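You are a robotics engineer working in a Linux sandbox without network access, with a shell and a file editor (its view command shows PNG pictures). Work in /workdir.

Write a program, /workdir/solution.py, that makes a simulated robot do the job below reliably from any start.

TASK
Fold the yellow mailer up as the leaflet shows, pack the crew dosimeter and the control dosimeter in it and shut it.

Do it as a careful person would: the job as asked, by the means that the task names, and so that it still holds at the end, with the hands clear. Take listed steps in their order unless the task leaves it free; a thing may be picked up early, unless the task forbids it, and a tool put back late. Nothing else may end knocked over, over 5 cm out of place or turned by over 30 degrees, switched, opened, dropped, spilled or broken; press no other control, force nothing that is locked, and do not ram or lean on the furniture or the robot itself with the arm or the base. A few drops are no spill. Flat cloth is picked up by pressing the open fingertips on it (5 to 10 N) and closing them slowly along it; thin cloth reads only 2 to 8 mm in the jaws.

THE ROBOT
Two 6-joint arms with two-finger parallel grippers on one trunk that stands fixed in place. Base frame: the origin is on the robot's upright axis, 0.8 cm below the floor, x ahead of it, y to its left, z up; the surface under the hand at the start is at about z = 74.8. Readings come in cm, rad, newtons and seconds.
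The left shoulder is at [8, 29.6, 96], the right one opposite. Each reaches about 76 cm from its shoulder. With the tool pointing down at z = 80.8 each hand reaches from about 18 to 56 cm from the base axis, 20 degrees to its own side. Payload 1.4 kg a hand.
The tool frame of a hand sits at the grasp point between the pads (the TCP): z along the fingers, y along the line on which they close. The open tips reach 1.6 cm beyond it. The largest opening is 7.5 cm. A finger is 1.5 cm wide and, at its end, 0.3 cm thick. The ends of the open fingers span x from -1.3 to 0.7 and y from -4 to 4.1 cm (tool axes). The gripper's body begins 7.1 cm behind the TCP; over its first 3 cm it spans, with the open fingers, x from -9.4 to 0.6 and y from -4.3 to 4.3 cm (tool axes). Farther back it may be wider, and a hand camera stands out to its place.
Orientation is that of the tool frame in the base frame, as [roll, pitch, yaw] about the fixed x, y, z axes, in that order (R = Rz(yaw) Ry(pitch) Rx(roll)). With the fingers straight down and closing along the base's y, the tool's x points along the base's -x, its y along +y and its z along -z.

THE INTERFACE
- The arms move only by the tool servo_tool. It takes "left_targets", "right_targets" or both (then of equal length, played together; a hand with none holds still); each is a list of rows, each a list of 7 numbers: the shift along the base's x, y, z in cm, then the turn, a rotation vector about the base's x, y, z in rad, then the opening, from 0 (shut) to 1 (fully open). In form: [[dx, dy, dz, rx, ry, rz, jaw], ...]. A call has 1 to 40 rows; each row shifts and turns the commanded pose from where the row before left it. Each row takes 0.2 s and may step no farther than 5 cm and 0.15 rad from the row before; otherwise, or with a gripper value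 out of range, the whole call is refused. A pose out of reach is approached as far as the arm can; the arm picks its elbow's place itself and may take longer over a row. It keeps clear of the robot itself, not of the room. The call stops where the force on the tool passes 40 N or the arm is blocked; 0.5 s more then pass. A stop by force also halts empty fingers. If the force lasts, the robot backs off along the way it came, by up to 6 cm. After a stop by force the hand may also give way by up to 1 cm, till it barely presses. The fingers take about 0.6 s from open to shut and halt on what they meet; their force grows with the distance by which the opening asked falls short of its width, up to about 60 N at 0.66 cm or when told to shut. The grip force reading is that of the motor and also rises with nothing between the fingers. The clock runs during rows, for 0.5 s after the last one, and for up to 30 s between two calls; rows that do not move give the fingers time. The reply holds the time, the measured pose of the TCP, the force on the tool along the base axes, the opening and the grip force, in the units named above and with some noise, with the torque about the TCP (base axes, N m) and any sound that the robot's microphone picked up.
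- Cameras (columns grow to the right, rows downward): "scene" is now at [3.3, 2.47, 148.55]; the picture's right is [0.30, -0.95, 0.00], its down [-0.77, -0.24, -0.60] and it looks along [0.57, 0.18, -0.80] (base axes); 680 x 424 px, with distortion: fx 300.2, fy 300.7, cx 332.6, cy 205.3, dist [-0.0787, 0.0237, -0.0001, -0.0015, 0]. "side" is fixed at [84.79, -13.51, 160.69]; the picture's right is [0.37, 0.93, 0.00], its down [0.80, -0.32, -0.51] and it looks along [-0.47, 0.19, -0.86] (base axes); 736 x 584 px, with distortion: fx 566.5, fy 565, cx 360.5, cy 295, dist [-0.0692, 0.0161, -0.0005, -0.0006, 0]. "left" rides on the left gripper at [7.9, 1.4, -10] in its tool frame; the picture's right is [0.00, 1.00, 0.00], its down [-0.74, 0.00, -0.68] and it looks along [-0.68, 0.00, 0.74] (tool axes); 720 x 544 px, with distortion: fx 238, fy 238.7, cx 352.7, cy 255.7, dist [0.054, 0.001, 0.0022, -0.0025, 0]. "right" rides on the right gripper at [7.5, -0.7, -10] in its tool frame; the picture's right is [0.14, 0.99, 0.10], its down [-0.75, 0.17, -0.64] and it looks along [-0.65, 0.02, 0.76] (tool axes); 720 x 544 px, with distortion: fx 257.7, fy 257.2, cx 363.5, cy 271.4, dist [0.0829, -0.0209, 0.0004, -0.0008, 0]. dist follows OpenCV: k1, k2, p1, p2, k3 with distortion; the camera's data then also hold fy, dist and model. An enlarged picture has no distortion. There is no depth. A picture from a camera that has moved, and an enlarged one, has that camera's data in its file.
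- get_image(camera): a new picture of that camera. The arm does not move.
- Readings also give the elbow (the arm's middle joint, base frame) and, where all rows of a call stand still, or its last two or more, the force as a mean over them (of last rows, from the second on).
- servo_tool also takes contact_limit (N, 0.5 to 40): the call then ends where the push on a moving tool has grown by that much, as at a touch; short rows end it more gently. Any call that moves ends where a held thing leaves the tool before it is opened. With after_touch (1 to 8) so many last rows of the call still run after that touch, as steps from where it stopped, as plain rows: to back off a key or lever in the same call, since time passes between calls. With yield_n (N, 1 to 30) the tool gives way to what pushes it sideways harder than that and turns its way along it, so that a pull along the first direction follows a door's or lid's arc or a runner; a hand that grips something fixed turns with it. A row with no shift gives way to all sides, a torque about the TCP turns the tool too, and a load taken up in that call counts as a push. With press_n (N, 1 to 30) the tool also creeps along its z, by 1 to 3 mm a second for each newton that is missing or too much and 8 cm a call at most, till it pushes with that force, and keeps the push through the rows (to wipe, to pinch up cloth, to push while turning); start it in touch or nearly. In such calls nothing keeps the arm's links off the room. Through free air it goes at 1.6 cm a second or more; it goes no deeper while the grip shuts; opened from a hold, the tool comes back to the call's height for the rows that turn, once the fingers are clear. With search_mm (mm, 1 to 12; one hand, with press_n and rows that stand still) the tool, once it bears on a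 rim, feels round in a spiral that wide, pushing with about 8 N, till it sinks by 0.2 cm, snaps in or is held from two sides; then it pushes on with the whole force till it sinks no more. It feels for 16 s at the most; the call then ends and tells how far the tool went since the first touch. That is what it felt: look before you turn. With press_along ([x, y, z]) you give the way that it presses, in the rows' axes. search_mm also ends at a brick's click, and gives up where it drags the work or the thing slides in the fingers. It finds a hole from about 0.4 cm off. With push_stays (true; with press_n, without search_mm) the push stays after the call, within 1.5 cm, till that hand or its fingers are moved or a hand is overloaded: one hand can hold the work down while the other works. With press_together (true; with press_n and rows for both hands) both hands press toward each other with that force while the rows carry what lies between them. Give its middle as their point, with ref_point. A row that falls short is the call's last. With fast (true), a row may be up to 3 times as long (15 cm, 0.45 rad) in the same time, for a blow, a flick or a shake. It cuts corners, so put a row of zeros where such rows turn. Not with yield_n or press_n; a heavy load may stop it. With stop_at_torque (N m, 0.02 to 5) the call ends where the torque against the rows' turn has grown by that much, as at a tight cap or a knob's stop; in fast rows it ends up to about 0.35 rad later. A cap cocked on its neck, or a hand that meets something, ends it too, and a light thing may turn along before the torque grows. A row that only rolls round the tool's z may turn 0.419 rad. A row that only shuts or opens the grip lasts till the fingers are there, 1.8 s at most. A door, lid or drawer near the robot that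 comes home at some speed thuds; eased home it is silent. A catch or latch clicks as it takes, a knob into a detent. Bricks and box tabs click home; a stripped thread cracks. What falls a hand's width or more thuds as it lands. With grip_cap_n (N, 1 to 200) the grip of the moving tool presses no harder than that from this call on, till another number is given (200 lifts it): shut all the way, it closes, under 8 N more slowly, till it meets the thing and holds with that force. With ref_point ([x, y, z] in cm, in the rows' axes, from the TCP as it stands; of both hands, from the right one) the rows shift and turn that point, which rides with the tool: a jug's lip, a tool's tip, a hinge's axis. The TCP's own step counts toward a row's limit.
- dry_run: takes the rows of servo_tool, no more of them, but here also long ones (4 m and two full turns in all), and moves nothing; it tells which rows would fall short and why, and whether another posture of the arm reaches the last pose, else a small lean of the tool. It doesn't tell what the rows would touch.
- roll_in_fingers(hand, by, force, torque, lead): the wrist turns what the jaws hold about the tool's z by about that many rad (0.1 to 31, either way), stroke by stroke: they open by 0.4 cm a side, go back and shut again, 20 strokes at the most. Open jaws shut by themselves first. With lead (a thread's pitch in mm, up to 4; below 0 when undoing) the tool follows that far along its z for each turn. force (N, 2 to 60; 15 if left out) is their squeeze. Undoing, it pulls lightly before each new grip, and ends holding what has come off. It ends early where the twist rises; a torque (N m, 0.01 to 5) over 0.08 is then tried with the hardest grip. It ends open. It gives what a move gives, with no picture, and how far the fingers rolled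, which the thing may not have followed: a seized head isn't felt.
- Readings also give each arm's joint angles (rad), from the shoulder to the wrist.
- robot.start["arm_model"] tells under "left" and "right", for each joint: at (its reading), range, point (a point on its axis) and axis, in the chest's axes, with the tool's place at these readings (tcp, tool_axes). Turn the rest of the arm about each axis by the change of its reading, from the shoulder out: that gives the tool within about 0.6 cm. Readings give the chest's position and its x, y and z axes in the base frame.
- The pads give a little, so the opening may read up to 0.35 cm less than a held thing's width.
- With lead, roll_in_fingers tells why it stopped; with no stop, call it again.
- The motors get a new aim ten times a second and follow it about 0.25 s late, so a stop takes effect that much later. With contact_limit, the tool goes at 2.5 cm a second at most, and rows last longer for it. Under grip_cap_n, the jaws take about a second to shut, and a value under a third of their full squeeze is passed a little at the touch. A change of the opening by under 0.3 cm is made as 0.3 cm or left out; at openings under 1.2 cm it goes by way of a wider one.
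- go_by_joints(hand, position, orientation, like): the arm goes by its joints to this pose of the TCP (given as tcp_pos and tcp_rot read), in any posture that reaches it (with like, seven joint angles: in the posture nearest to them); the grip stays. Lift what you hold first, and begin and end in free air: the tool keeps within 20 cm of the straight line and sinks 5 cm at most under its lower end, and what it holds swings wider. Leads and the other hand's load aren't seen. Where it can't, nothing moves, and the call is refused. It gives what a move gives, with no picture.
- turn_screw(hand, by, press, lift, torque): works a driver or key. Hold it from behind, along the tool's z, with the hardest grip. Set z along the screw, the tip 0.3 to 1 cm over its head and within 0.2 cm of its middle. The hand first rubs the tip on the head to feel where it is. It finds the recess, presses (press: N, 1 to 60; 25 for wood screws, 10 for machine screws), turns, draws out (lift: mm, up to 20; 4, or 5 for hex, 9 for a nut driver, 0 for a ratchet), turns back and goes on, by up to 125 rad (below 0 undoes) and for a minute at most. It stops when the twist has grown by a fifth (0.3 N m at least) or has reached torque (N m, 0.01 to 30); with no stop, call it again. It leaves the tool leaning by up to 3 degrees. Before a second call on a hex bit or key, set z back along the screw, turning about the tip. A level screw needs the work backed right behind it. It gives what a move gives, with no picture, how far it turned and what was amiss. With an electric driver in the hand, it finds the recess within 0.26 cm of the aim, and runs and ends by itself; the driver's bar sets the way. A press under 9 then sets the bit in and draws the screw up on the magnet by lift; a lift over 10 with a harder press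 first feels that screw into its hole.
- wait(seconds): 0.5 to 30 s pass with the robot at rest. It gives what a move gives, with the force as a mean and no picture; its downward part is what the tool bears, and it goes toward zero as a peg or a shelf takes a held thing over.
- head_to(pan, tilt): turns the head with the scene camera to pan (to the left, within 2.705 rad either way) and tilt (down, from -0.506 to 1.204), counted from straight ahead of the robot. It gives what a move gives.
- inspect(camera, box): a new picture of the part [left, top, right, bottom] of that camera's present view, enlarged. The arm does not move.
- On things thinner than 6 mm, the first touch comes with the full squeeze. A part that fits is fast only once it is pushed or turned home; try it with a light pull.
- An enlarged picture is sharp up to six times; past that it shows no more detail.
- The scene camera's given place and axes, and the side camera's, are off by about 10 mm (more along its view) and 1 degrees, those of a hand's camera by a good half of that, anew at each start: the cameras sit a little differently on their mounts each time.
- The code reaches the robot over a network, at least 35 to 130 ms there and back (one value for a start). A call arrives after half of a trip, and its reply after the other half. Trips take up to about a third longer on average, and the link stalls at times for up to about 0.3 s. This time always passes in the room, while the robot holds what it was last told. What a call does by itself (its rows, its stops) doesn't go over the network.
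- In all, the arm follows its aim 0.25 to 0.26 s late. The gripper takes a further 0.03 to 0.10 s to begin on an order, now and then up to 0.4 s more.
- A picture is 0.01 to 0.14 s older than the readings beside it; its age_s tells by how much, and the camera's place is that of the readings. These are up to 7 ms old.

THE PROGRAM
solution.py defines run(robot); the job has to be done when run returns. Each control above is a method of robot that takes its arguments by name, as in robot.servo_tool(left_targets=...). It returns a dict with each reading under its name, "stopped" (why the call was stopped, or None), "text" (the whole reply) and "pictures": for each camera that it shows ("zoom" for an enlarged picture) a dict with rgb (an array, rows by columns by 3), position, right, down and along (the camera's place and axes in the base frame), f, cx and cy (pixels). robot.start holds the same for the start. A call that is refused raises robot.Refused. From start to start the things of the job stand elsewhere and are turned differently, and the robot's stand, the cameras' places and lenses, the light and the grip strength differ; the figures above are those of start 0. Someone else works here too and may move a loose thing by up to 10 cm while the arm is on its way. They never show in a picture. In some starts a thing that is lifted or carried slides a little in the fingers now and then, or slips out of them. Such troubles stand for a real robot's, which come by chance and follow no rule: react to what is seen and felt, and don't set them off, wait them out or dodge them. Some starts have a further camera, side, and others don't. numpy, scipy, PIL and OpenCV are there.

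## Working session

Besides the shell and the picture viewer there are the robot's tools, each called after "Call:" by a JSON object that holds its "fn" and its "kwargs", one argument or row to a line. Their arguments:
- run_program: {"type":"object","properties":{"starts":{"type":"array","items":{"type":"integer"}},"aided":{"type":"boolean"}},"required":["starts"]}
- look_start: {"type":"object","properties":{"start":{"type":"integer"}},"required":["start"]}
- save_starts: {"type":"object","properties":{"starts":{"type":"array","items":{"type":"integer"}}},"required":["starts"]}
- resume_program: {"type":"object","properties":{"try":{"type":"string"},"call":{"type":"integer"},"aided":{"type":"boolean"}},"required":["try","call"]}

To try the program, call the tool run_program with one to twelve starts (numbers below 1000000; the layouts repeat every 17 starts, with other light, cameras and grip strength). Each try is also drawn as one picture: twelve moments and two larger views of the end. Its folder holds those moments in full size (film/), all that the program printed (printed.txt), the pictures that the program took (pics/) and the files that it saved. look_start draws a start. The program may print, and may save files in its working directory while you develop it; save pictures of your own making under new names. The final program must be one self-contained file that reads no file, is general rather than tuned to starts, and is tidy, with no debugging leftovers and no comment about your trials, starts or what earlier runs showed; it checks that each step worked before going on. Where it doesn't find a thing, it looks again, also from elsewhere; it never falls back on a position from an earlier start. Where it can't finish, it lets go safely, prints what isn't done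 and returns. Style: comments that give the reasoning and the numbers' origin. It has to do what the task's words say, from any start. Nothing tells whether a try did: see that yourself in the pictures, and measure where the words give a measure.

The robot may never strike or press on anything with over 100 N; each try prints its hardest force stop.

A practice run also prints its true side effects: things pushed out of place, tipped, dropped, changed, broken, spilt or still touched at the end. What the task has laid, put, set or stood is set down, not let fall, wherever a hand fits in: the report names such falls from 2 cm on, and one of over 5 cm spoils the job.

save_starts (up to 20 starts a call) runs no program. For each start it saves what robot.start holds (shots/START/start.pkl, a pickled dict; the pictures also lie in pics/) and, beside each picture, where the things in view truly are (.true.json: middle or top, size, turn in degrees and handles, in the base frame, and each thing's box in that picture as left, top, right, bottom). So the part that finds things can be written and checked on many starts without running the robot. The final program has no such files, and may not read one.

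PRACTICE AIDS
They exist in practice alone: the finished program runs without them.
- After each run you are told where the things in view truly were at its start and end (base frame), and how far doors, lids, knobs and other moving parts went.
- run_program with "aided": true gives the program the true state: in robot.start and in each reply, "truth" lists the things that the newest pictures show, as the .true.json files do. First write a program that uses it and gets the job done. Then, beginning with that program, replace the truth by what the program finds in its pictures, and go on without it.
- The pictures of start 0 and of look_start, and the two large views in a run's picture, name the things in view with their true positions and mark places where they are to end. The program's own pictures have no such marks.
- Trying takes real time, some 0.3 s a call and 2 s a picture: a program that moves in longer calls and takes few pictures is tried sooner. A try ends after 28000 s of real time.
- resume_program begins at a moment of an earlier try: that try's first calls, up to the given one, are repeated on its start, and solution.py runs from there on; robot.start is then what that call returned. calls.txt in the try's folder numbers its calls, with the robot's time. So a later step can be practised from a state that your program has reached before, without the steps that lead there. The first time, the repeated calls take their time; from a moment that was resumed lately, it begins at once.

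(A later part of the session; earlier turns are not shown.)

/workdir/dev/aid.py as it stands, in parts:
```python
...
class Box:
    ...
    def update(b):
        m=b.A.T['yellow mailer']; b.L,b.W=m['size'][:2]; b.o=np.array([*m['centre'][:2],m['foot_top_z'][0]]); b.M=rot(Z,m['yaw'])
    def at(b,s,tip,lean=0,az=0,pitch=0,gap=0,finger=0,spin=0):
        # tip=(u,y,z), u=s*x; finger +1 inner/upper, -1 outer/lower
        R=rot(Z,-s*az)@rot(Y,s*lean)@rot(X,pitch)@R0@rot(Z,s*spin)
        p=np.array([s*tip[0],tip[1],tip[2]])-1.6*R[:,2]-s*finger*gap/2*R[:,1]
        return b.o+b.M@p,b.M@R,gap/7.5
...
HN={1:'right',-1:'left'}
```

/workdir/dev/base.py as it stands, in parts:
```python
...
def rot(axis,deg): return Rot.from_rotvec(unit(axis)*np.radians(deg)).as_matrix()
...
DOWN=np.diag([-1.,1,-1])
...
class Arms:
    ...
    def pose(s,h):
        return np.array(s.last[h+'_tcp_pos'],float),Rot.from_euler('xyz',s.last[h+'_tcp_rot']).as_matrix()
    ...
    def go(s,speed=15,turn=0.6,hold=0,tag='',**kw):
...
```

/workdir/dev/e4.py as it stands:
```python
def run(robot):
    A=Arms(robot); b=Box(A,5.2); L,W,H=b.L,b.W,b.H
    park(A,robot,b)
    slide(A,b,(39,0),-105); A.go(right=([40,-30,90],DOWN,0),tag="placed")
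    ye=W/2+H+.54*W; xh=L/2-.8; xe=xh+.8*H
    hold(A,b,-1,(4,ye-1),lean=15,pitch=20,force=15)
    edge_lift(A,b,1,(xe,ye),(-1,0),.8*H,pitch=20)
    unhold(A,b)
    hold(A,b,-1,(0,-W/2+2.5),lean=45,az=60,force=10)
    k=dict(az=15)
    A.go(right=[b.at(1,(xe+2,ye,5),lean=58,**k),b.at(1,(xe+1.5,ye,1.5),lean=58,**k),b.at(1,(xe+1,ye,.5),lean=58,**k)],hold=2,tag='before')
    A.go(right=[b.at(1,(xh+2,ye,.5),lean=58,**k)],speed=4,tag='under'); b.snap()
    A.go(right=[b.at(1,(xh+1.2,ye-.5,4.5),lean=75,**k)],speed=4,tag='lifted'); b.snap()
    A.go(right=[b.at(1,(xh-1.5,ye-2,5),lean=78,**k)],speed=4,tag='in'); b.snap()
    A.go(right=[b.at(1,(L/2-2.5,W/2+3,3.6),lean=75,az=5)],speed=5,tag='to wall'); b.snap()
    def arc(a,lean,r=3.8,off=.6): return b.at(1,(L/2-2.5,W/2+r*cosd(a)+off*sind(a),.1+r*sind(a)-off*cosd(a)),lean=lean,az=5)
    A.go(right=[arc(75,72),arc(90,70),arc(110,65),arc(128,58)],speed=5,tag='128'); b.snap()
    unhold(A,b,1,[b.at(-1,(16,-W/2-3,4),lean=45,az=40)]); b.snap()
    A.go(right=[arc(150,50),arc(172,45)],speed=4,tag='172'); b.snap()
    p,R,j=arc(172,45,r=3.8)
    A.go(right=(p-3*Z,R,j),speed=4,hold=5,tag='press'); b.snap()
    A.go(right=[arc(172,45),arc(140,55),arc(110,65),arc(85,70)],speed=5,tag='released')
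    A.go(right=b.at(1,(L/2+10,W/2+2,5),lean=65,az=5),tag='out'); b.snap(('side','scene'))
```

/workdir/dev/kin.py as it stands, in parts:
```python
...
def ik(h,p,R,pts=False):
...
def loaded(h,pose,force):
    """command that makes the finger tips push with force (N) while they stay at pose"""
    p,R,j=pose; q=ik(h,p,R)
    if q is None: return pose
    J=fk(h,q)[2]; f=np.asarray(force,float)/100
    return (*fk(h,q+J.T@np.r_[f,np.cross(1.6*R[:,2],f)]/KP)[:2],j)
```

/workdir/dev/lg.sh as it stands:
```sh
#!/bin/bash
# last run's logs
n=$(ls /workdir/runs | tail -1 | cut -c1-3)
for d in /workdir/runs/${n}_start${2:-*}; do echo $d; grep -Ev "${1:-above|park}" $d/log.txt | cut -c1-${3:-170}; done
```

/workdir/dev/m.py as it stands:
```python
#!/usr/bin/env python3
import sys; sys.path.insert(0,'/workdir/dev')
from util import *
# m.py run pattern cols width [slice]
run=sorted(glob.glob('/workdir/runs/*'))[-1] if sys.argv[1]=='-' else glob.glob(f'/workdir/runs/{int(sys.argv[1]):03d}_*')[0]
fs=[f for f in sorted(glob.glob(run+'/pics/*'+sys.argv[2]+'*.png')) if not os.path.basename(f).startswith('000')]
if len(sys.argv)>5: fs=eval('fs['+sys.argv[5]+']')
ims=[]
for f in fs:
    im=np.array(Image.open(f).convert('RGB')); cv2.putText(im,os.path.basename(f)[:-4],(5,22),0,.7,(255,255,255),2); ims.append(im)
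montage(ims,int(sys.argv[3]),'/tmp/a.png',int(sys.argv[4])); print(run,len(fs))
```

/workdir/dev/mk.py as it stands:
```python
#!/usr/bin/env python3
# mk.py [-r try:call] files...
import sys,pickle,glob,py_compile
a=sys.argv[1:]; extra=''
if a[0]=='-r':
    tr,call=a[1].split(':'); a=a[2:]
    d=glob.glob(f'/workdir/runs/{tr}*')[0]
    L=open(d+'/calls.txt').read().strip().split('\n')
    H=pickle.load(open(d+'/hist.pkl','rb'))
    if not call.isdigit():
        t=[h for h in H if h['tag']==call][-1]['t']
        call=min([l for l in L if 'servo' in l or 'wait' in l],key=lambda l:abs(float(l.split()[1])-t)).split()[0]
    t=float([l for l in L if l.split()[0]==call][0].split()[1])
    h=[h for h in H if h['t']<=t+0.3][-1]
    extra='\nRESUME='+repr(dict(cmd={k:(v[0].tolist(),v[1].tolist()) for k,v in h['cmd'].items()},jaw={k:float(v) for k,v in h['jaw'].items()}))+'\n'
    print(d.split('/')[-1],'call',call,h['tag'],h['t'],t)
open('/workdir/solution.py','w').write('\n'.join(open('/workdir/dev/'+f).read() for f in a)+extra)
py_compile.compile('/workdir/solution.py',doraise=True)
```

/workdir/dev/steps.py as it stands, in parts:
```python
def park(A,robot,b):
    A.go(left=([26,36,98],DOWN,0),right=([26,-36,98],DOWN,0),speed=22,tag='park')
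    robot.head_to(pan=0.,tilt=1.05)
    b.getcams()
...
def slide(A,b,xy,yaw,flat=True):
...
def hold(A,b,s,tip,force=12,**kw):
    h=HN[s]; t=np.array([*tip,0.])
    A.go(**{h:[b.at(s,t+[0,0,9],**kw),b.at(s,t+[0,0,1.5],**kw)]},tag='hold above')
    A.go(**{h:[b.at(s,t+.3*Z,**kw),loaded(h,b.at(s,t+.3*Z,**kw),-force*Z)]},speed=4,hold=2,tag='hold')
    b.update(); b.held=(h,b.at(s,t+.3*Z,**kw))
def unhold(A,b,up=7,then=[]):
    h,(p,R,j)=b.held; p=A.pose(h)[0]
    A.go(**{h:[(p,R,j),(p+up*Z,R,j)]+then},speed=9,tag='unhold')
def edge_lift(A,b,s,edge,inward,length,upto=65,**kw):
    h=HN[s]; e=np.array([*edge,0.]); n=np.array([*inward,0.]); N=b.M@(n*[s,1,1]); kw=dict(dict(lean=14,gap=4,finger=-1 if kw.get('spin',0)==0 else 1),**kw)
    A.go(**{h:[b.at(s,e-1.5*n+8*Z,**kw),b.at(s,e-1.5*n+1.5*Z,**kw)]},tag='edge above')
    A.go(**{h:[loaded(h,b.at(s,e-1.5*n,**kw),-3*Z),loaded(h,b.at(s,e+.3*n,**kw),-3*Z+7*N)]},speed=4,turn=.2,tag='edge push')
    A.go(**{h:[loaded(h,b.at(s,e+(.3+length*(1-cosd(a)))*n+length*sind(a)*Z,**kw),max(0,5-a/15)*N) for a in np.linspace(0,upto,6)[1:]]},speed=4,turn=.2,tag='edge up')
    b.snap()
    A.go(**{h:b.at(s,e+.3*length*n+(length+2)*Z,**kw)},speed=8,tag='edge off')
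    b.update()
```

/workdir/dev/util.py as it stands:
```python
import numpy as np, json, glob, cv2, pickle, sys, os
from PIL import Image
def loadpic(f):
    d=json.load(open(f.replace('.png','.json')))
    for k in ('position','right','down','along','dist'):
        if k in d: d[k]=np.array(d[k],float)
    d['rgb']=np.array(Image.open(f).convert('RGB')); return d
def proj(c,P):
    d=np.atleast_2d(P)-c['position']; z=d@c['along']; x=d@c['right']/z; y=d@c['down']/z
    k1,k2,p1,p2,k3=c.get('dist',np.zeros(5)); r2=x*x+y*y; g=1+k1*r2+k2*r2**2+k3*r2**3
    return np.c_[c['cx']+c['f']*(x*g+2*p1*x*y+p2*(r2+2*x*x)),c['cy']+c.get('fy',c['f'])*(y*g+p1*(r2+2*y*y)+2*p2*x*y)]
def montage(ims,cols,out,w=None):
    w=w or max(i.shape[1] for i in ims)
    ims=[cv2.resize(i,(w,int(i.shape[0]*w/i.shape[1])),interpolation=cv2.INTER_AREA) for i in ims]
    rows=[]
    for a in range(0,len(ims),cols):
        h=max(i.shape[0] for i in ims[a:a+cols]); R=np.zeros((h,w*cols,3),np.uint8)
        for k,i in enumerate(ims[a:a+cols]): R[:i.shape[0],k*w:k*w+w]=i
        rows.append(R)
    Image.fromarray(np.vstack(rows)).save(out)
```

Call:
{"fn": "run_program", "kwargs": {
  "starts": [2],
  "aided": true
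}}

```text
start 2: the program ran to its end; ended at 63 s after 39 calls; force stops 0; side effects: none; picture: runs/021_start2/film.png
truly, at the start (base frame, cm): yellow mailer middle [41.5, 1.8, 74.5], turned -86.0 degrees; crew dosimeter middle [55.3, 28.2, 75.4], turned -135.0 degrees; yellow mailer inside top [42.0, 1.9, 74.6], turned -86.0 degrees; control dosimeter middle [35.5, -31.3, 75.4], turned 84.0 degrees; yellow mailer right front ear middle [33.3, -9.5, 74.5], turned to -0.0 degrees (shut 90.0, open 0.0); yellow mailer right wall top middle [42.4, -11.8, 74.5], turned to 0.0 degrees (shut 90.0, open 0.0); yellow mailer right outer wall middle [42.2, -9.0, 74.5], turned to 0.0 degrees (shut 90.0, open 0.0); yellow mailer right inner wall middle [42.6, -14.6, 74.5], turned to 0.0 degrees (shut 90.0, open 0.0); yellow mailer front wall middle [32.5, 1.3, 74.5], turned to 0.0 degrees (shut 90.0, open 0.0); yellow mailer right back ear middle [51.1, -8.4, 74.5], turned to 0.0 degrees (shut 90.0, open 0.0); yellow mailer left front ear middle [32.0, 12.0, 74.5], turned to -0.0 degrees (shut 90.0, open 0.0); yellow mailer back wall middle [50.6, 2.4, 74.5], turned to -0.0 degrees (shut 90.0, open 0.0); yellow mailer left outer wall middle [40.8, 12.6, 74.5], turned to 0.0 degrees (shut 90.0, open 0.0); yellow mailer left wall top middle [40.7, 15.5, 74.5], turned to 0.0 degrees (shut 90.0, open 0.0); yellow mailer right lid wing middle [60.4, -6.3, 74.5], turned to 0.0 degrees (shut 90.0, open 0.0); yellow mailer left back ear middle [49.7, 13.2, 74.5], turned to 0.0 degrees (shut 90.0, open 0.0)
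truly, at the end (base frame, cm): yellow mailer middle [39.6, 0.1, 74.5], turned -105.0 degrees; crew dosimeter middle [55.3, 28.2, 75.4], turned -135.0 degrees; yellow mailer inside top [40.0, 0.0, 74.6], turned -105.0 degrees; control dosimeter middle [35.5, -31.3, 75.4], turned 84.0 degrees; yellow mailer left front ear middle [33.7, 12.8, 74.5], turned to 0.0 degrees (shut 90.0, open 0.0); yellow mailer right inner wall middle [35.4, -15.8, 74.5], turned to 0.0 degrees (shut 90.0, open 0.0); yellow mailer right back ear middle [45.4, -12.6, 74.5], turned to 0.0 degrees (shut 90.0, open 0.0); yellow mailer left inner wall middle [43.8, 16.0, 74.5], turned to -0.0 degrees (shut 90.0, open 0.0); yellow mailer left wall top middle [43.1, 13.3, 74.5], turned to 0.1 degrees (shut 90.0, open 0.0); yellow mailer right wall top middle [36.1, -13.1, 74.5], turned to 0.0 degrees (shut 90.0, open 0.0); yellow mailer left outer wall middle [42.4, 10.5, 74.5], turned to 0.0 degrees (shut 90.0, open 0.0); yellow mailer right outer wall middle [36.8, -10.4, 74.5], turned to 0.0 degrees (shut 90.0, open 0.0); yellow mailer right lid wing middle [54.9, -13.6, 74.5], turned to 0.0 degrees (shut 90.0, open 0.0); yellow mailer front wall middle [30.9, 2.4, 74.5], turned to 0.0 degrees (shut 90.0, open 0.0); yellow mailer left back ear middle [51.0, 8.2, 74.5], turned to 0.1 degrees (shut 90.0, open 0.0); yellow mailer right front ear middle [28.2, -8.1, 74.5], turned to 0.0 degrees (shut 90.0, open 0.0)
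truly, parts that move: yellow mailer right front ear turns from 90 (shut) to 0 (open) degrees: -0 at the start, -0 to -0 on the way, 0 at the end; yellow mailer right wall top turns from 90 (shut) to 0 (open) degrees: 0 at the start, 0 to 0 on the way, 0 at the end; yellow mailer right outer wall turns from 90 (shut) to 0 (open) degrees: 0 at the start, 0 to 0 on the way, 0 at the end; yellow mailer right inner wall turns from 90 (shut) to 0 (open) degrees: 0 at the start, 0 to 0 on the way, 0 at the end; yellow mailer front wall turns from 90 (shut) to 0 (open) degrees: 0 at the start, 0 to 0 on the way, 0 at the end; yellow mailer right back ear turns from 90 (shut) to 0 (open) degrees: 0 at the start, 0 to 0 on the way, 0 at the end; yellow mailer left front ear turns from 90 (shut) to 0 (open) degrees: -0 at the start, -0 to -0 on the way, 0 at the end; yellow mailer back wall turns from 90 (shut) to 0 (open) degrees: -0 at the start, -0 to -0 on the way, -0 at the end
IK! hold above left 6 10 -1 None
STOPPED hold above ["left hand out of reach, approached as far as the arm can: row 7 (row 7: the arm can't take that pose from this posture; short by 2.3 cm and 0.052 rad)"]
IK! unhold left 7 10 -1 None
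STOPPED unhold ["left hand out of reach, approached as far as the arm can: row 9 (row 9: the arm can't take that pose from this posture; short by 0.9 cm and 0.0 rad)"]
```

```bash
cd /workdir && dev/lg.sh 'above|park|slid'; dev/m.py - zoom 4 360
```

```text
/workdir/runs/021_start2
   tips [ 0.1 -0.4  0.2] [-0.8 -0.3  0.3]
12.9 placed | r e[-0.1 -0.1 -0.2] F[-1.  0. -1.] g0.0 :: [38.9, 0.1, 74.5] -105/0 
20.9 hold | l e[ 4.8 -3.6  8.4] F[-0.  0. 18.] g0.0 :: [39.1, -0.1, 74.5] -105/0 
26.6 edge push | r e[ 0.  -0.2  0.6] F[-4. -0.  1.] g4.0 :: [39.1, -0.1, 74.5] -105/0 
28.7 edge up | r e[ 0.1 -0.   0.5] F[ 2.  1. -1.] g4.0 :: [39.1, -0.1, 74.5] -105/0 
29.8 edge off | r e[-0.   0.  -0.1] F[ 0. -0. -1.] g4.0 :: [39.1, -0.1, 74.5] -105/0 
32.2 unhold | l e[0. 0. 0.] F[-0.  0. -1.] g0.0 left hand out of reach, approached as far as the arm can: row 9 (row 9: the arm can't take :: [39.1, -0.1, 74.5] -105/0 
38.5 hold | l e[ 4.2 -4.4  6. ] F[-1.  0. 12.] g0.0 :: [39.4, -0.4, 74.5] -105/0 
41.5 before | r e[-0.1 -0.1  0.6] F[-0. -1. -0.] g0.0 :: [39.4, -0.4, 74.5] -105/0 
42.9 under | r e[-0.1 -0.1  0.5] F[-1. -1. -0.] g0.0 :: [39.4, -0.4, 74.5] -105/0 
44.6 lifted | r e[0.1 0.  0.5] F[-2.  0.  1.] g0.0 :: [39.4, -0.4, 74.5] -105/0 
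46.0 in | r e[ 0.2 -0.1  0.7] F[ 0.  0. -0.] g0.0 :: [39.4, -0.4, 74.5] -105/0 
48.4 to wall | r e[ 0.1 -0.2  0.1] F[ 0. -1. -2.] g0.0 :: [39.4, -0.4, 74.5] -105/0 
50.6 128 | r e[ 0.1 -0.1  0.3] F[ 1.  1. -0.] g0.0 :: [39.4, -0.4, 74.5] -105/0 
54.5 unhold | l e[-0.1 -0.2  0.4] F[ 2. -0. -1.] g0.0 :: [39.3, -0.3, 74.5] -105/0 
56.0 172 | r e[-0.  -0.1  0.3] F[ 1. -1. -2.] g0.0 :: [39.3, -0.3, 74.5] -105/0 
58.4 press | r e[0.9 0.7 2.4] F[-1.  0.  4.] g0.0 :: [39.7, 0.1, 74.5] -105/0 
60.9 released | r e[-0.1 -0.   0.4] F[-1.  0.  1.] g0.0 :: [39.6, 0.1, 74.5] -105/0 
62.6 out | r e[-0.3 -0.   0. ] F[-1.  1. -0.] g0.0 :: [39.6, 0.1, 74.5] -105/0 
/workdir/runs/021_start2 11
```

View /tmp/a.png

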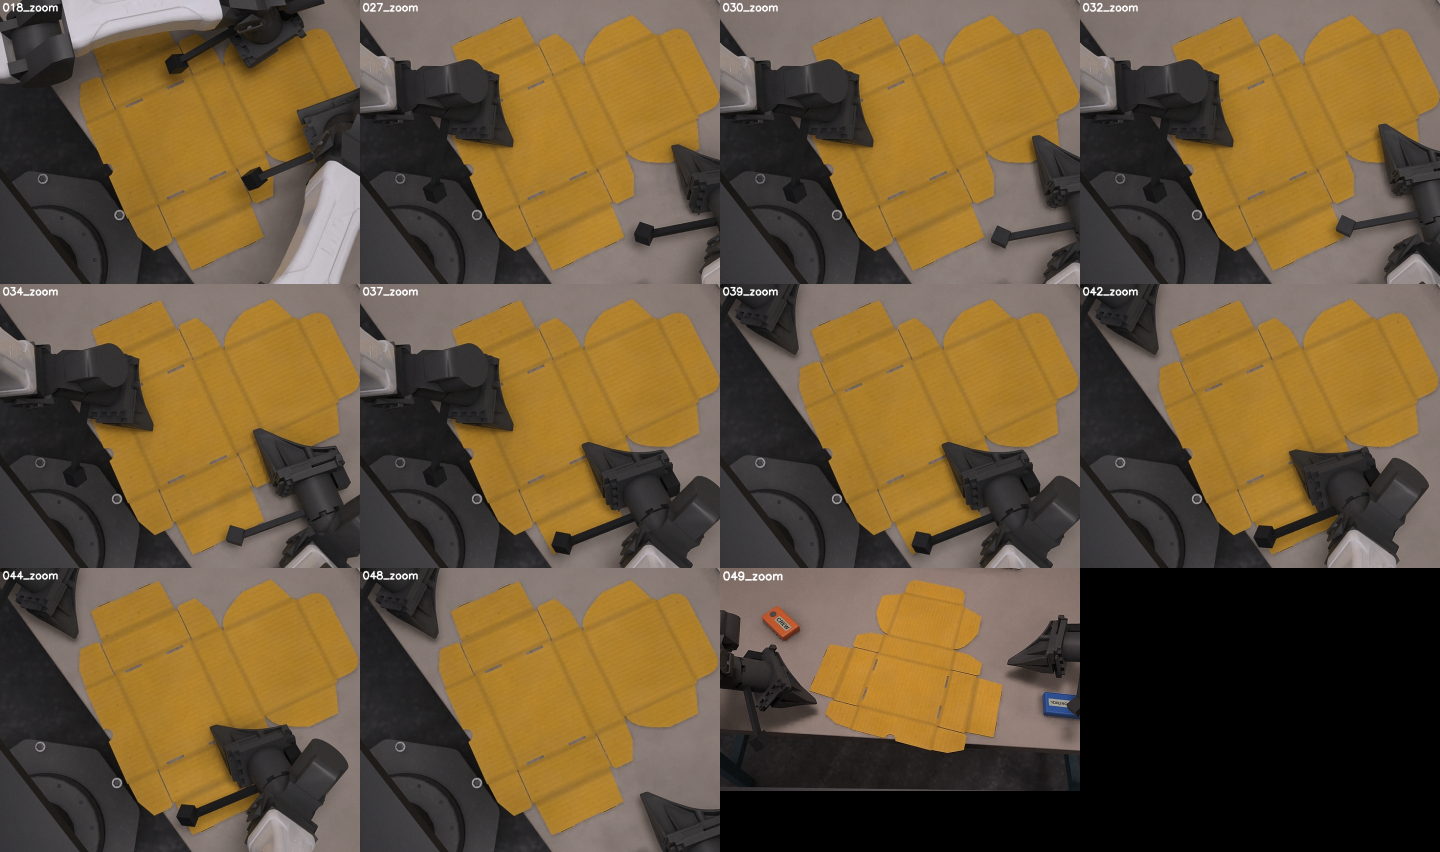

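```bash
cd /workdir && cat > dev/tips.py <<'E'
import sys,glob
for f in ('base','kin','aid'): exec(open(f'/workdir/dev/{f}.py').read())
np.set_printoptions(precision=2)
H=pickle.load(open(glob.glob(f'/workdir/runs/{sys.argv[1]}*/hist.pkl')[0],'rb')); h=sys.argv[2]; s=1 if h=='right' else -1
for r in H:
    for t in r.get('truth',[]):
        if t['name']=='yellow mailer': o=np.array([*t['centre'][:2],t['foot_top_z'][0]]); M=rot(Z,t['yaw'])
    if not any(k in r['tag'] for k in sys.argv[3:]): continue
    p=np.array(r[h+'_tcp_pos']); R=Rot.from_euler('xyz',r[h+'_tcp_rot']).as_matrix(); g=r[h+'_finger_gap']
    f=lambda p,R:M.T@(p+1.6*R[:,2]-s*g/2*R[:,1]-o)
    q=np.delete(r[h+'_joint angles'],2); qc=ik(h,*r['cmd'][h])
    print(r['tag'],f(p,R),'cmd',f(*r['cmd'][h]),'q',q,'dq',np.degrees(q-qc).round(1))
E
python3 dev/tips.py 021 right edge; python3 dev/tips.py 020 right edge;  python3 dev/tips.py 018 right edge; python3 dev/tips.py 019_start2 right push | head -4
```

```text
edge above [12.97 18.79  2.16] cmd [13.06 18.62  1.5 ] q [0.23 0.81 1.5  0.4  1.52 0.54] dq [-0.3 -0.6 -0.5  0.8 -0.7 -0.2]
edge push [ 7.42 18.05  0.95] cmd [ 7.21 17.94  0.37] q [0.3  0.88 1.47 0.3  1.45 0.59] dq [-0.2 -1.   0.6  0.   0.1 -0.3]
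edge up [ 8.34 18.81  4.39] cmd [ 8.39 18.65  3.92] q [0.3  0.85 1.35 0.5  1.54 0.61] dq [-0.3 -0.8  0.4 -0.4 -0.6 -0.3]
edge off [10.26 18.57  6.08] cmd [10.31 18.62  6.16] q [0.28 0.79 1.37 0.55 1.54 0.59] dq [-0.1 -0.2  0.4 -0.4 -0.6  0. ]
edge above [12.98 18.69  1.87] cmd [13.06 18.62  1.5 ] q [0.2  0.77 1.59 0.35 1.54 0.56] dq [-0.  -0.5 -0.2  0.3 -0.2 -0.2]
edge push [ 8.3  17.76  0.99] cmd [ 8.13 17.66  0.48] q [0.27 0.84 1.53 0.28 1.47 0.62] dq [-0.1 -0.6 -0.5  1.2  0.4 -0.2]
edge up [ 9.34 18.29  3.79] cmd [ 9.28 18.22  3.93] q [0.28 0.81 1.43 0.46 1.56 0.64] dq [-0.2  0.1  0.2 -0.4 -0.3 -0.3]
edge off [11.12 18.21  5.91] cmd [11.2  18.11  6.16] q [0.25 0.76 1.45 0.52 1.56 0.61] dq [-0.1  0.5 -0.2 -0.2 -0.4 -0.2]
edge above [13.74 18.66  1.76] cmd [13.56 18.62  1.5 ] q [-0.01  1.03  1.38  0.2   0.67  0.64] dq [-0.1 -0.5  0.1  0.6  0.2 -0.4]
edge down [13.38 18.59  0.46] cmd [13.06 18.62 -0.2 ] q [0.   1.06 1.38 0.16 0.67 0.66] dq [-0.4 -1.1  0.3  1.1 -0.1 -0.3]
edge push [10.07 18.61  0.8 ] cmd [10.02 18.1  -0.2 ] q [0.08 1.07 1.36 0.07 0.71 0.75] dq [-0.1 -1.2 -0.2  0.3 -0.1 -0.6]
edge up [10.22 18.18  2.62] cmd [10.02 18.1   3.  ] q [0.08 1.03 1.36 0.13 0.71 0.76] dq [-0.2  0.5 -0.2 -0.1 -0.1 -0.3]
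edge off [14.4  17.88  2.99] cmd [14.42 17.95  3.5 ] q [-0.    1.    1.37  0.24  0.67  0.65] dq [ 0.1  0.7 -0.3  0.2  0.2 -0. ]
push [18.33  0.78  0.04] cmd [14.99  1.23 -0.33] q [0.3  0.89 1.45 0.81 1.54 0.24] dq [-2.  -0.6  0.   3.3  4.9 -1.7]
push [18.03  0.8   0.07] cmd [15.22  1.11 -0.34] q [0.32 0.87 1.47 0.76 1.36 0.26] dq [-1.8 -0.9  0.6  2.6  4.  -1.3]
push [18.25  0.94  0.16] cmd [15.76  0.77 -0.04] q [0.24 0.84 1.53 0.7  1.17 0.17] dq [-1.8 -0.9  0.3  1.6  3.8 -1.5]
push [18.4   0.82  0.17] cmd [16.34  0.47  0.05] q [0.14 0.86 1.55 0.68 0.94 0.09] dq [-1.7 -0.6 -0.3  1.5  2.8 -1. ]
```

```bash
cd /workdir/dev && python3 - <<'E'
s=open('steps.py').read()
s=s.replace("[loaded(h,b.at(s,e-1.5*n,**kw),-3*Z),loaded(h,b.at(s,e+.3*n,**kw),-3*Z+7*N)]","[loaded(h,b.at(s,e-1.5*n,**kw),-4*Z),loaded(h,b.at(s,e+.6*n,**kw),-4*Z+2*N),loaded(h,b.at(s,e+.4*n,**kw),-4*Z+7*N)]")
open('steps.py','w').write(s)
s=open('e4.py').read()
s=s.replace("(39,0),-105","(38,0),-100").replace("lean=15,pitch=20,force=15","lean=20,pitch=25,force=15").replace("    unhold(A,b)\n","    if A.T['right lid wing']['now']<12: return\n    unhold(A,b)\n")
open('e4.py','w').write(s)
E
./mk.py base.py kin.py aid.py steps.py e4.py
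```

```text
(no output)
```

Call:
{"fn": "run_program", "kwargs": {
  "starts": [2],
  "aided": true
}}

```text
start 2: the program ran to its end; ended at 29 s after 15 calls; force stops 0; side effects: cm box lid is still touched; picture: runs/022_start2/film.png
truly, at the start (base frame, cm): yellow mailer middle [41.5, 1.8, 74.5], turned -86.0 degrees; crew dosimeter middle [55.3, 28.2, 75.4], turned -135.0 degrees; yellow mailer inside top [42.0, 1.9, 74.6], turned -86.0 degrees; control dosimeter middle [35.5, -31.3, 75.4], turned 84.0 degrees; yellow mailer right front ear middle [33.3, -9.5, 74.5], turned to -0.0 degrees (shut 90.0, open 0.0); yellow mailer right wall top middle [42.4, -11.8, 74.5], turned to 0.0 degrees (shut 90.0, open 0.0); yellow mailer right outer wall middle [42.2, -9.0, 74.5], turned to 0.0 degrees (shut 90.0, open 0.0); yellow mailer right inner wall middle [42.6, -14.6, 74.5], turned to 0.0 degrees (shut 90.0, open 0.0); yellow mailer front wall middle [32.5, 1.3, 74.5], turned to 0.0 degrees (shut 90.0, open 0.0); yellow mailer right back ear middle [51.1, -8.4, 74.5], turned to 0.0 degrees (shut 90.0, open 0.0); yellow mailer left front ear middle [32.0, 12.0, 74.5], turned to -0.0 degrees (shut 90.0, open 0.0); yellow mailer back wall middle [50.6, 2.4, 74.5], turned to -0.0 degrees (shut 90.0, open 0.0); yellow mailer left outer wall middle [40.8, 12.6, 74.5], turned to 0.0 degrees (shut 90.0, open 0.0); yellow mailer left wall top middle [40.7, 15.5, 74.5], turned to 0.0 degrees (shut 90.0, open 0.0); yellow mailer right lid wing middle [60.4, -6.3, 74.5], turned to 0.0 degrees (shut 90.0, open 0.0); yellow mailer left back ear middle [49.7, 13.2, 74.5], turned to 0.0 degrees (shut 90.0, open 0.0)
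truly, at the end (base frame, cm): yellow mailer middle [38.9, 0.4, 74.5], turned -96.0 degrees; crew dosimeter middle [55.3, 28.2, 75.4], turned -135.0 degrees; yellow mailer inside top [39.3, 0.3, 74.6], turned -96.0 degrees; control dosimeter middle [35.5, -31.3, 75.4], turned 84.0 degrees; yellow mailer left lid wing middle [58.1, 7.7, 74.5], turned to 0.1 degrees (shut 90.0, open 0.0); yellow mailer lid middle [56.8, -1.6, 74.5], turned to 0.0 degrees (shut 90.0, open 0.0); yellow mailer right lid wing middle [56.1, -10.8, 74.5], turned to -0.0 degrees (shut 90.0, open 0.0); yellow mailer back wall middle [47.9, -0.6, 74.5], turned to -0.0 degrees (shut 90.0, open 0.0); yellow mailer left back ear middle [48.9, 10.2, 74.5], turned to 0.0 degrees (shut 90.0, open 0.0); yellow mailer tuck flap middle [65.4, -2.5, 74.5], turned to 0.0 degrees (shut 90.0, open 0.0); yellow mailer right back ear middle [46.6, -11.3, 74.5], turned to 0.0 degrees (shut 90.0, open 0.0); yellow mailer left outer wall middle [40.1, 11.1, 74.5], turned to 0.0 degrees (shut 90.0, open 0.0); yellow mailer left wall top middle [40.4, 14.0, 74.5], turned to 0.1 degrees (shut 90.0, open 0.0); yellow mailer right outer wall middle [37.7, -10.4, 74.5], turned to -0.0 degrees (shut 90.0, open 0.0); yellow mailer right wall top middle [37.4, -13.2, 74.5], turned to 0.2 degrees (shut 90.0, open 0.0); yellow mailer left inner wall middle [40.7, 16.7, 74.5], turned to -0.0 degrees (shut 90.0, open 0.0)
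truly, parts that move: yellow mailer right front ear turns from 90 (shut) to 0 (open) degrees: -0 at the start, -0 to -0 on the way, 0 at the end; yellow mailer right wall top turns from 90 (shut) to 0 (open) degrees: 0 at the start, 0 to 0.2 on the way, 0.2 at the end; yellow mailer right outer wall turns from 90 (shut) to 0 (open) degrees: 0 at the start, 0 to 0 on the way, -0 at the end; yellow mailer right inner wall turns from 90 (shut) to 0 (open) degrees: 0 at the start, 0 to 0 on the way, -0 at the end; yellow mailer front wall turns from 90 (shut) to 0 (open) degrees: 0 at the start, 0 to 0 on the way, 0 at the end; yellow mailer right back ear turns from 90 (shut) to 0 (open) degrees: 0 at the start, 0 to 0 on the way, 0 at the end; yellow mailer left front ear turns from 90 (shut) to 0 (open) degrees: -0 at the start, -0 to -0 on the way, 0 at the end; yellow mailer back wall turns from 90 (shut) to 0 (open) degrees: -0 at the start, -0 to -0 on the way, -0 at the end
```

```bash
cd /workdir && dev/lg.sh 'above|park|slid'; dev/m.py - zoom 4 360
```

```text
/workdir/runs/022_start2
   tips [-0.1 -0.2  0.2] [0.4 0.1 0.3]
12.8 placed | r e[-0.2 -0.1 -0.4] F[ 0. -0.  0.] g0.0 :: [38.7, 0.4, 74.5] -96/0 
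19.6 hold | l e[ 6.7 -4.2  8.3] F[ 1. -1. 16.] g0.0 :: [38.9, 0.4, 74.5] -96/0 
26.0 edge push | r e[ 0.4 -3.5  1. ] F[-3. -6.  9.] g4.05 :: [38.9, 0.4, 74.5] -96/0 
28.1 edge up | r e[-0.1 -0.1 -0.2] F[-2. -1. -0.] g4.0 :: [38.9, 0.4, 74.5] -96/0 
29.3 edge off | r e[-0.1  0.3 -0.5] F[ 3.  1. -1.] g4.0 :: [38.9, 0.4, 74.5] -96/0 
/workdir/runs/022_start2 1
```

```bash
cd /workdir && python3 dev/tips.py 022 right edge
```

```text
edge above [13.1  18.63  1.82] cmd [13.06 18.62  1.5 ] q [0.27 0.94 1.28 0.5  1.48 0.43] dq [-0.1 -0.4  0.1  0.2  0.  -0.1]
edge push [10.91 17.96  0.61] cmd [ 7.24 17.2  -0.54] q [0.31 0.98 1.24 0.51 1.5  0.47] dq [-1.8 -2.1  0.2  3.9  5.9 -1.5]
edge up [ 8.46 18.53  3.68] cmd [ 8.38 18.63  3.9 ] q [0.35 0.97 1.14 0.6  1.51 0.51] dq [ 0.1 -0.4  1.3 -1.1  0.5 -0. ]
edge off [10.04 18.53  5.71] cmd [10.31 18.62  6.16] q [0.33 0.93 1.14 0.66 1.51 0.48] dq [ 0.3  0.4  0.3 -0.7  0.1  0.1]
```

```bash
cd /workdir/dev && cat > e6.py <<'E'
def tipm(A,b,s,finger):
    p,R=A.pose(HN[s]); t=p+1.6*R[:,2]+s*finger*A.last[HN[s]+'_finger_gap']/2*R[:,1]
    return (b.M.T@(t-b.o))*[s,1,1]
def run(robot):
    A=Arms(robot); b=Box(A,5.2); L,W=b.L,b.W
    park(A,robot,b)
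    H=b.H=np.linalg.norm(np.subtract(A.T['right wall top']['pivot'],A.T['right outer wall']['pivot']))
    slide(A,b,(36,0),-98); A.go(right=([40,-30,90],DOWN,0),tag="placed")
    ye=W/2+H+.54*W; xh=L/2-.8; xe=xh+.8*H
    hold(A,b,-1,(4,ye-1),lean=20,pitch=25,force=17)
    s=1; h='right'; n=np.array([-1.,0,0]); e=np.array([xe,ye,0])
    for lean,gap,pitch in ((5,7.5,5),(10,7.5,5),(18,7.5,5),(5,7.5,22),(12,7.5,22),(-5,0,10),(-13,0,10),(-22,0,15),(-13,0,28)):
      out=''
      for P in (2.5,5,8):
        kw=dict(lean=lean,gap=gap,finger=-1,pitch=pitch); b.update(); N=b.M@n
        A.go(**{h:[b.at(s,e-1.5*n+3*Z,**kw),b.at(s,e-1.5*n+1.2*Z,**kw)]},tag='above')
        A.go(**{h:[loaded(h,b.at(s,e-1.5*n,**kw),-4*Z),loaded(h,b.at(s,e+.6*n,**kw),-4*Z+2*N),loaded(h,b.at(s,e+.5*n,**kw),-4*Z+(P+1)*N)]},speed=4,turn=.2,tag='push'); t1=tipm(A,b,s,-1)
        A.go(**{h:loaded(h,b.at(s,t1+.9*Z+.1*n,**kw),P*N)},speed=4,turn=.15,tag='up'); t2=tipm(A,b,s,-1); a=A.T['right lid wing']['now']+A.T['lid']['now']*1.6
        A.go(**{h:[b.at(s,t1+1*Z,**kw),b.at(s,e-2*n+2*Z,**kw)]},speed=6,tag='off')
        out+=f' | {t1[0]-e[0]:.1f} z{t1[2]:.1f} d{t2[0]-t1[0]:.1f},{t2[2]-t1[2]:.1f} a{a:.0f}'
        if A.T['right lid wing']['now']>2: out+='*'
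      print(lean,gap,pitch,out)
E
./mk.py base.py kin.py aid.py steps.py e6.py
```

```text
(no output)
```

Call:
{"fn": "run_program", "kwargs": {
  "starts": [2,5],
  "aided": true
}}

```text
start 2: the program ran to its end; ended at 200 s after 118 calls; force stops 0; side effects: cm box lid is still touched; picture: runs/023_start2/film.png
truly, at the start (base frame, cm): yellow mailer middle [41.5, 1.8, 74.5], turned -86.0 degrees; crew dosimeter middle [55.3, 28.2, 75.4], turned -135.0 degrees; yellow mailer inside top [42.0, 1.9, 74.6], turned -86.0 degrees; control dosimeter middle [35.5, -31.3, 75.4], turned 84.0 degrees; yellow mailer right front ear middle [33.3, -9.5, 74.5], turned to -0.0 degrees (shut 90.0, open 0.0); yellow mailer right wall top middle [42.4, -11.8, 74.5], turned to 0.0 degrees (shut 90.0, open 0.0); yellow mailer right outer wall middle [42.2, -9.0, 74.5], turned to 0.0 degrees (shut 90.0, open 0.0); yellow mailer right inner wall middle [42.6, -14.6, 74.5], turned to 0.0 degrees (shut 90.0, open 0.0); yellow mailer front wall middle [32.5, 1.3, 74.5], turned to 0.0 degrees (shut 90.0, open 0.0); yellow mailer right back ear middle [51.1, -8.4, 74.5], turned to 0.0 degrees (shut 90.0, open 0.0); yellow mailer left front ear middle [32.0, 12.0, 74.5], turned to -0.0 degrees (shut 90.0, open 0.0); yellow mailer back wall middle [50.6, 2.4, 74.5], turned to -0.0 degrees (shut 90.0, open 0.0); yellow mailer left outer wall middle [40.8, 12.6, 74.5], turned to 0.0 degrees (shut 90.0, open 0.0); yellow mailer left wall top middle [40.7, 15.5, 74.5], turned to 0.0 degrees (shut 90.0, open 0.0); yellow mailer right lid wing middle [60.4, -6.3, 74.5], turned to 0.0 degrees (shut 90.0, open 0.0); yellow mailer left back ear middle [49.7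, 13.2, 74.5], turned to 0.0 degrees (shut 90.0, open 0.0)
truly, at the end (base frame, cm): yellow mailer middle [36.8, 0.4, 74.5], turned -94.0 degrees; crew dosimeter middle [55.3, 28.2, 75.4], turned -135.0 degrees; yellow mailer inside top [37.2, 0.4, 74.6], turned -94.0 degrees; control dosimeter middle [35.5, -31.3, 75.4], turned 84.0 degrees; yellow mailer right lid wing middle [54.3, -10.2, 74.5], turned to 0.0 degrees (shut 90.0, open 0.0); yellow mailer left lid wing middle [55.7, 8.3, 74.5], turned to 0.2 degrees (shut 90.0, open 0.0); yellow mailer lid middle [54.8, -0.9, 74.5], turned to 0.0 degrees (shut 90.0, open 0.0); yellow mailer right back ear middle [44.9, -11.0, 74.5], turned to 0.0 degrees (shut 90.0, open 0.0); yellow mailer back wall middle [45.8, -0.3, 74.5], turned to -0.0 degrees (shut 90.0, open 0.0); yellow mailer left back ear middle [46.4, 10.5, 74.5], turned to 0.1 degrees (shut 90.0, open 0.0); yellow mailer tuck flap middle [63.4, -1.5, 74.5], turned to 0.1 degrees (shut 90.0, open 0.0); yellow mailer right wall top middle [35.8, -13.2, 74.5], turned to 0.2 degrees (shut 90.0, open 0.0); yellow mailer right outer wall middle [36.0, -10.4, 74.5], turned to -0.0 degrees (shut 90.0, open 0.0); yellow mailer right inner wall middle [35.6, -16.0, 74.5], turned to -0.0 degrees (shut 90.0, open 0.0); yellow mailer left outer wall middle [37.6, 11.2, 74.5], turned to 0.0 degrees (shut 90.0, open 0.0); yellow mailer left wall top middle [37.8, 14.0, 74.5], turned to 0.1 degrees (shut 90.0, open 0.0)
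truly, parts that move: yellow mailer right front ear turns from 90 (shut) to 0 (open) degrees: -0 at the start, -0 to -0 on the way, 0 at the end; yellow mailer right wall top turns from 90 (shut) to 0 (open) degrees: 0 at the start, 0 to 0.2 on the way, 0.2 at the end; yellow mailer right outer wall turns from 90 (shut) to 0 (open) degrees: 0 at the start, 0 to 0 on the way, -0 at the end; yellow mailer right inner wall turns from 90 (shut) to 0 (open) degrees: 0 at the start, 0 to 0 on the way, -0 at the end; yellow mailer front wall turns from 90 (shut) to 0 (open) degrees: 0 at the start, 0 to 0 on the way, 0 at the end; yellow mailer right back ear turns from 90 (shut) to 0 (open) degrees: 0 at the start, 0 to 0 on the way, 0 at the end; yellow mailer left front ear turns from 90 (shut) to 0 (open) degrees: -0 at the start, -0 to -0 on the way, 0 at the end; yellow mailer back wall turns from 90 (shut) to 0 (open) degrees: -0 at the start, -0 to -0 on the way, -0 at the end
row 1 (row 1: the arm can't take that pose from this posture; short by 1.0 cm and 0.0 rad)"]
5 7.5 5  | 1.5 z0.5 d-0.0,0.6 a0 | 1.5 z0.3 d0.0,0.4 a0 | 1.5 z1.2 d0.1,0.1 a0
IK! push right 7 9 -1 None
IK! push right 7 9 -1 None
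IK! push right 7 9 -1 None
10 7.5 5  | 0.8 z0.6 d-1.1,-0.0 a0 | 1.0 z0.1 d-1.6,0.4 a0 | 1.1 z0.5 d-1.8,0.3 a3
18 7.5 5  | 1.0 z0.1 d-0.8,0.2 a1 | -0.3 z0.1 d-0.2,0.3 a1 | -0.7 z0.2 d0.0,0.1 a1
5 7.5 22  | 0.8 z0.5 d-0.5,0.2 a1 | 0.6 z0.5 d-1.2,0.3 a1 | -0.8 z0.5 d-0.0,0.3 a1
12 7.5 22  | 1.0 z0.5 d-0.8,0.3 a1 | 0.5 z0.5 d-1.0,0.4 a1 | -0.8 z0.6 d-0.0,0.3 a1
-5 0 10  | 0.8 z0.3 d-0.5,0.1 a1 | -0.5 z0.3 d-0.0,0.2 a1 | -0.7 z0.4 d0.1,0.3 a2
IK! above right 1 3 -1 None
IK! push right 4 9 -1 None
STOPPED push ["right hand out of reach, approached as far as the arm can: row 7 (row 7: the arm can't take that pose from this posture; short by 0.8 cm and 0.0 rad)"]
IK! above right 0 2 -1 None
IK! push right 4 9 -1 None
STOPPED push ["right hand out of reach, approached as far as the arm can: row 6 (row 6: the arm can't take that pose from this posture; short by 0.6 cm and 0.0 rad)"]
IK! up right 0 2 -1 None
IK! off right 0 3 -1 None
IK! above right 0 2 -1 None
IK! push right 4 9 -1 None
STOPPED push ["right hand out of reach, approached as far as the arm can: row 6 (row 6: the arm can't take that pose from this posture; short by 0.8 cm and 0.0 rad)"]
IK! up right 0 2 -1 None
IK! off right 0 2 -1 None
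-13 0 10  | 1.2 z0.1 d-0.3,0.4 a0 | 0.9 z0.4 d-0.1,0.1 a0 | 1.0 z0.4 d-0.1,-0.1 a0
IK! above right 1 3 -1 None
IK! push right 4 9 -1 None
STOPPED push ["right hand out of reach, approached as far as the arm can: row 6 (row 6: the arm can't take that pose from this posture; short by 0.8 cm and 0.0 rad)"]
IK! up right 0 2 -1 None
IK! off right 0 3 -1 None
IK! above right 0 2 -1 None
IK! push right 4 9 -1 None
STOPPED push ["right hand out of reach, approached as far as the arm can: row 6 (row 6: the arm can't take that pose from this posture; short by 0.8 cm and 0.0 rad)"]
IK! up right 0 2 -1 None
IK! off right 0 3 -1 None
IK! above right 0 2 -1 None
IK! push right 4 9 -1 None
STOPPED push ["right hand out of reach, approached as far as the arm can: row 6 (row 6: the arm can't take that pose from this posture; short by 0.7 cm and 0.0 rad)"]
IK! up right 0 2 -1 None
IK! off right 0 3 -1 None
-22 0 15  | 0.9 z0.2 d0.1,0.3 a0 | 1.0 z0.3 d0.1,0.0 a0 | 1.0 z0.3 d-0.0,0.1 a0
-13 0 28  | 0.9 z-0.5 d0.1,0.6 a0 | 0.7 z-0.5 d0.1,0.6 a0 | 0.5 z-0.1 d0.1,0.3 a0

start 5: the program ran to its end; ended at 229 s after 118 calls; force stops 0; side effects: cm box lid is still touched; picture: runs/023_start5/film.png
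truly, at the start (base frame, cm): yellow mailer middle [35.9, 5.3, 74.4], turned -90.0 degrees; crew dosimeter middle [42.8, -28.7, 75.2], turned 54.0 degrees; yellow mailer inside top [36.3, 5.3, 74.5], turned -90.0 degrees; control dosimeter middle [41.0, 36.2, 75.2], turned -145.0 degrees; yellow mailer right wall top middle [36.0, -8.7, 74.4], turned to 0.0 degrees (shut 90.0, open 0.0); yellow mailer right outer wall middle [36.0, -5.8, 74.4], turned to -0.0 degrees (shut 90.0, open 0.0); yellow mailer right inner wall middle [36.0, -11.5, 74.4], turned to 0.0 degrees (shut 90.0, open 0.0); yellow mailer right front ear middle [28.0, -5.4, 74.4], turned to -0.0 degrees (shut 90.0, open 0.0); yellow mailer right back ear middle [43.9, -5.4, 74.4], turned to 0.0 degrees (shut 90.0, open 0.0); yellow mailer left inner wall middle [35.8, 22.0, 74.4], turned to 0.0 degrees (shut 90.0, open 0.0); yellow mailer left wall top middle [35.8, 19.2, 74.4], turned to 0.0 degrees (shut 90.0, open 0.0); yellow mailer front wall middle [27.9, 5.2, 74.4], turned to 0.0 degrees (shut 90.0, open 0.0); yellow mailer left outer wall middle [35.9, 16.4, 74.4], turned to -0.0 degrees (shut 90.0, open 0.0); yellow mailer left front ear middle [27.9, 15.9, 74.4], turned to -0.0 degrees (shut 90.0, open 0.0); yellow mailer back wall middle [44.0, 5.3, 74.4], turned to -0.0 degrees (shut 90.0, open 0.0); yellow mailer left back ear middle [43.8, 15.9, 74.4], turned to 0.0 degrees (shut 90.0, open 0.0)
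truly, at the end (base frame, cm): yellow mailer middle [35.7, -0.1, 74.4], turned -96.0 degrees; crew dosimeter middle [42.8, -28.7, 75.2], turned 54.0 degrees; yellow mailer inside top [36.1, -0.1, 74.5], turned -96.0 degrees; control dosimeter middle [41.0, 36.2, 75.2], turned -145.0 degrees; yellow mailer right lid wing middle [50.9, -11.3, 74.4], turned to 0.0 degrees (shut 90.0, open 0.0); yellow mailer left lid wing middle [53.0, 7.7, 74.4], turned to 0.2 degrees (shut 90.0, open 0.0); yellow mailer lid middle [51.7, -1.8, 74.4], turned to 0.0 degrees (shut 90.0, open 0.0); yellow mailer back wall middle [43.8, -0.9, 74.4], turned to -0.1 degrees (shut 90.0, open 0.0); yellow mailer right back ear middle [42.5, -11.5, 74.4], turned to 0.0 degrees (shut 90.0, open 0.0); yellow mailer left back ear middle [44.8, 9.7, 74.4], turned to 0.1 degrees (shut 90.0, open 0.0); yellow mailer tuck flap middle [59.3, -2.6, 74.4], turned to 0.1 degrees (shut 90.0, open 0.0); yellow mailer right wall top middle [34.2, -13.9, 74.4], turned to 0.0 degrees (shut 90.0, open 0.0); yellow mailer left outer wall middle [36.9, 11.0, 74.4], turned to 0.0 degrees (shut 90.0, open 0.0); yellow mailer right outer wall middle [34.5, -11.1, 74.4], turned to -0.0 degrees (shut 90.0, open 0.0); yellow mailer right inner wall middle [33.9, -16.7, 74.4], turned to -0.0 degrees (shut 90.0, open 0.0); yellow mailer left wall top middle [37.2, 13.8, 74.4], turned to 0.0 degrees (shut 90.0, open 0.0)
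truly, parts that move: yellow mailer right wall top turns from 90 (shut) to 0 (open) degrees: 0 at the start, 0 to 0 on the way, 0 at the end; yellow mailer right outer wall turns from 90 (shut) to 0 (open) degrees: -0 at the start, -0 to -0 on the way, -0 at the end; yellow mailer right inner wall turns from 90 (shut) to 0 (open) degrees: 0 at the start, 0 to 0 on the way, -0 at the end; yellow mailer right front ear turns from 90 (shut) to 0 (open) degrees: -0 at the start, -0 to -0 on the way, 0 at the end; yellow mailer right back ear turns from 90 (shut) to 0 (open) degrees: 0 at the start, 0 to 0 on the way, 0 at the end; yellow mailer left inner wall turns from 90 (shut) to 0 (open) degrees: 0 at the start, 0 to 0 on the way, -0 at the end; yellow mailer left wall top turns from 90 (shut) to 0 (open) degrees: 0 at the start, 0 to 0.1 on the way, 0 at the end; yellow mailer front wall turns from 90 (shut) to 0 (open) degrees: 0 at the start, 0 to 0 on the way, 0 at the end
5 7.5 5  | 0.1 z-0.2 d-1.0,0.4 a0 | -0.8 z-0.1 d-0.0,0.4 a3 | -1.0 z-0.1 d-0.1,0.9 a11
10 7.5 5  | 0.1 z-0.1 d-0.8,0.5 a0 | -0.8 z-0.0 d-0.0,0.3 a2 | -0.9 z-0.1 d-0.0,0.3 a3
18 7.5 5  | -0.6 z0.0 d-1.0,0.5 a0 | -0.7 z0.0 d0.0,0.3 a2 | -0.8 z0.0 d-0.1,0.3 a3
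5 7.5 22  | 0.5 z0.4 d-1.1,0.6 a0 | -0.4 z0.4 d-0.5,0.4 a2 | -1.1 z0.4 d-0.1,0.4 a2
12 7.5 22  | 0.7 z0.4 d-1.6,0.7 a1 | -0.9 z0.5 d-0.1,0.4 a3 | -1.0 z0.6 d-0.0,0.2 a2
-5 0 10  | -0.4 z0.0 d-0.1,0.3 a2 | -0.6 z0.1 d0.0,0.4 a5 | -0.8 z0.0 d0.0,0.3 a2
-13 0 10  | -0.5 z-0.0 d-0.1,0.3 a1 | -0.7 z0.0 d0.1,0.2 a2 | -0.9 z0.0 d-0.1,1.0 a12
-22 0 15  | -0.4 z0.0 d-0.3,0.3 a2 | -0.8 z0.1 d-0.1,0.9 a11 | -1.0 z0.2 d-0.3,1.2 a14
-13 0 28  | 0.5 z0.5 d-1.5,0.8 a0 | -0.8 z0.5 d0.0,0.3 a2 | -0.9 z0.6 d-0.0,0.6 a7
```

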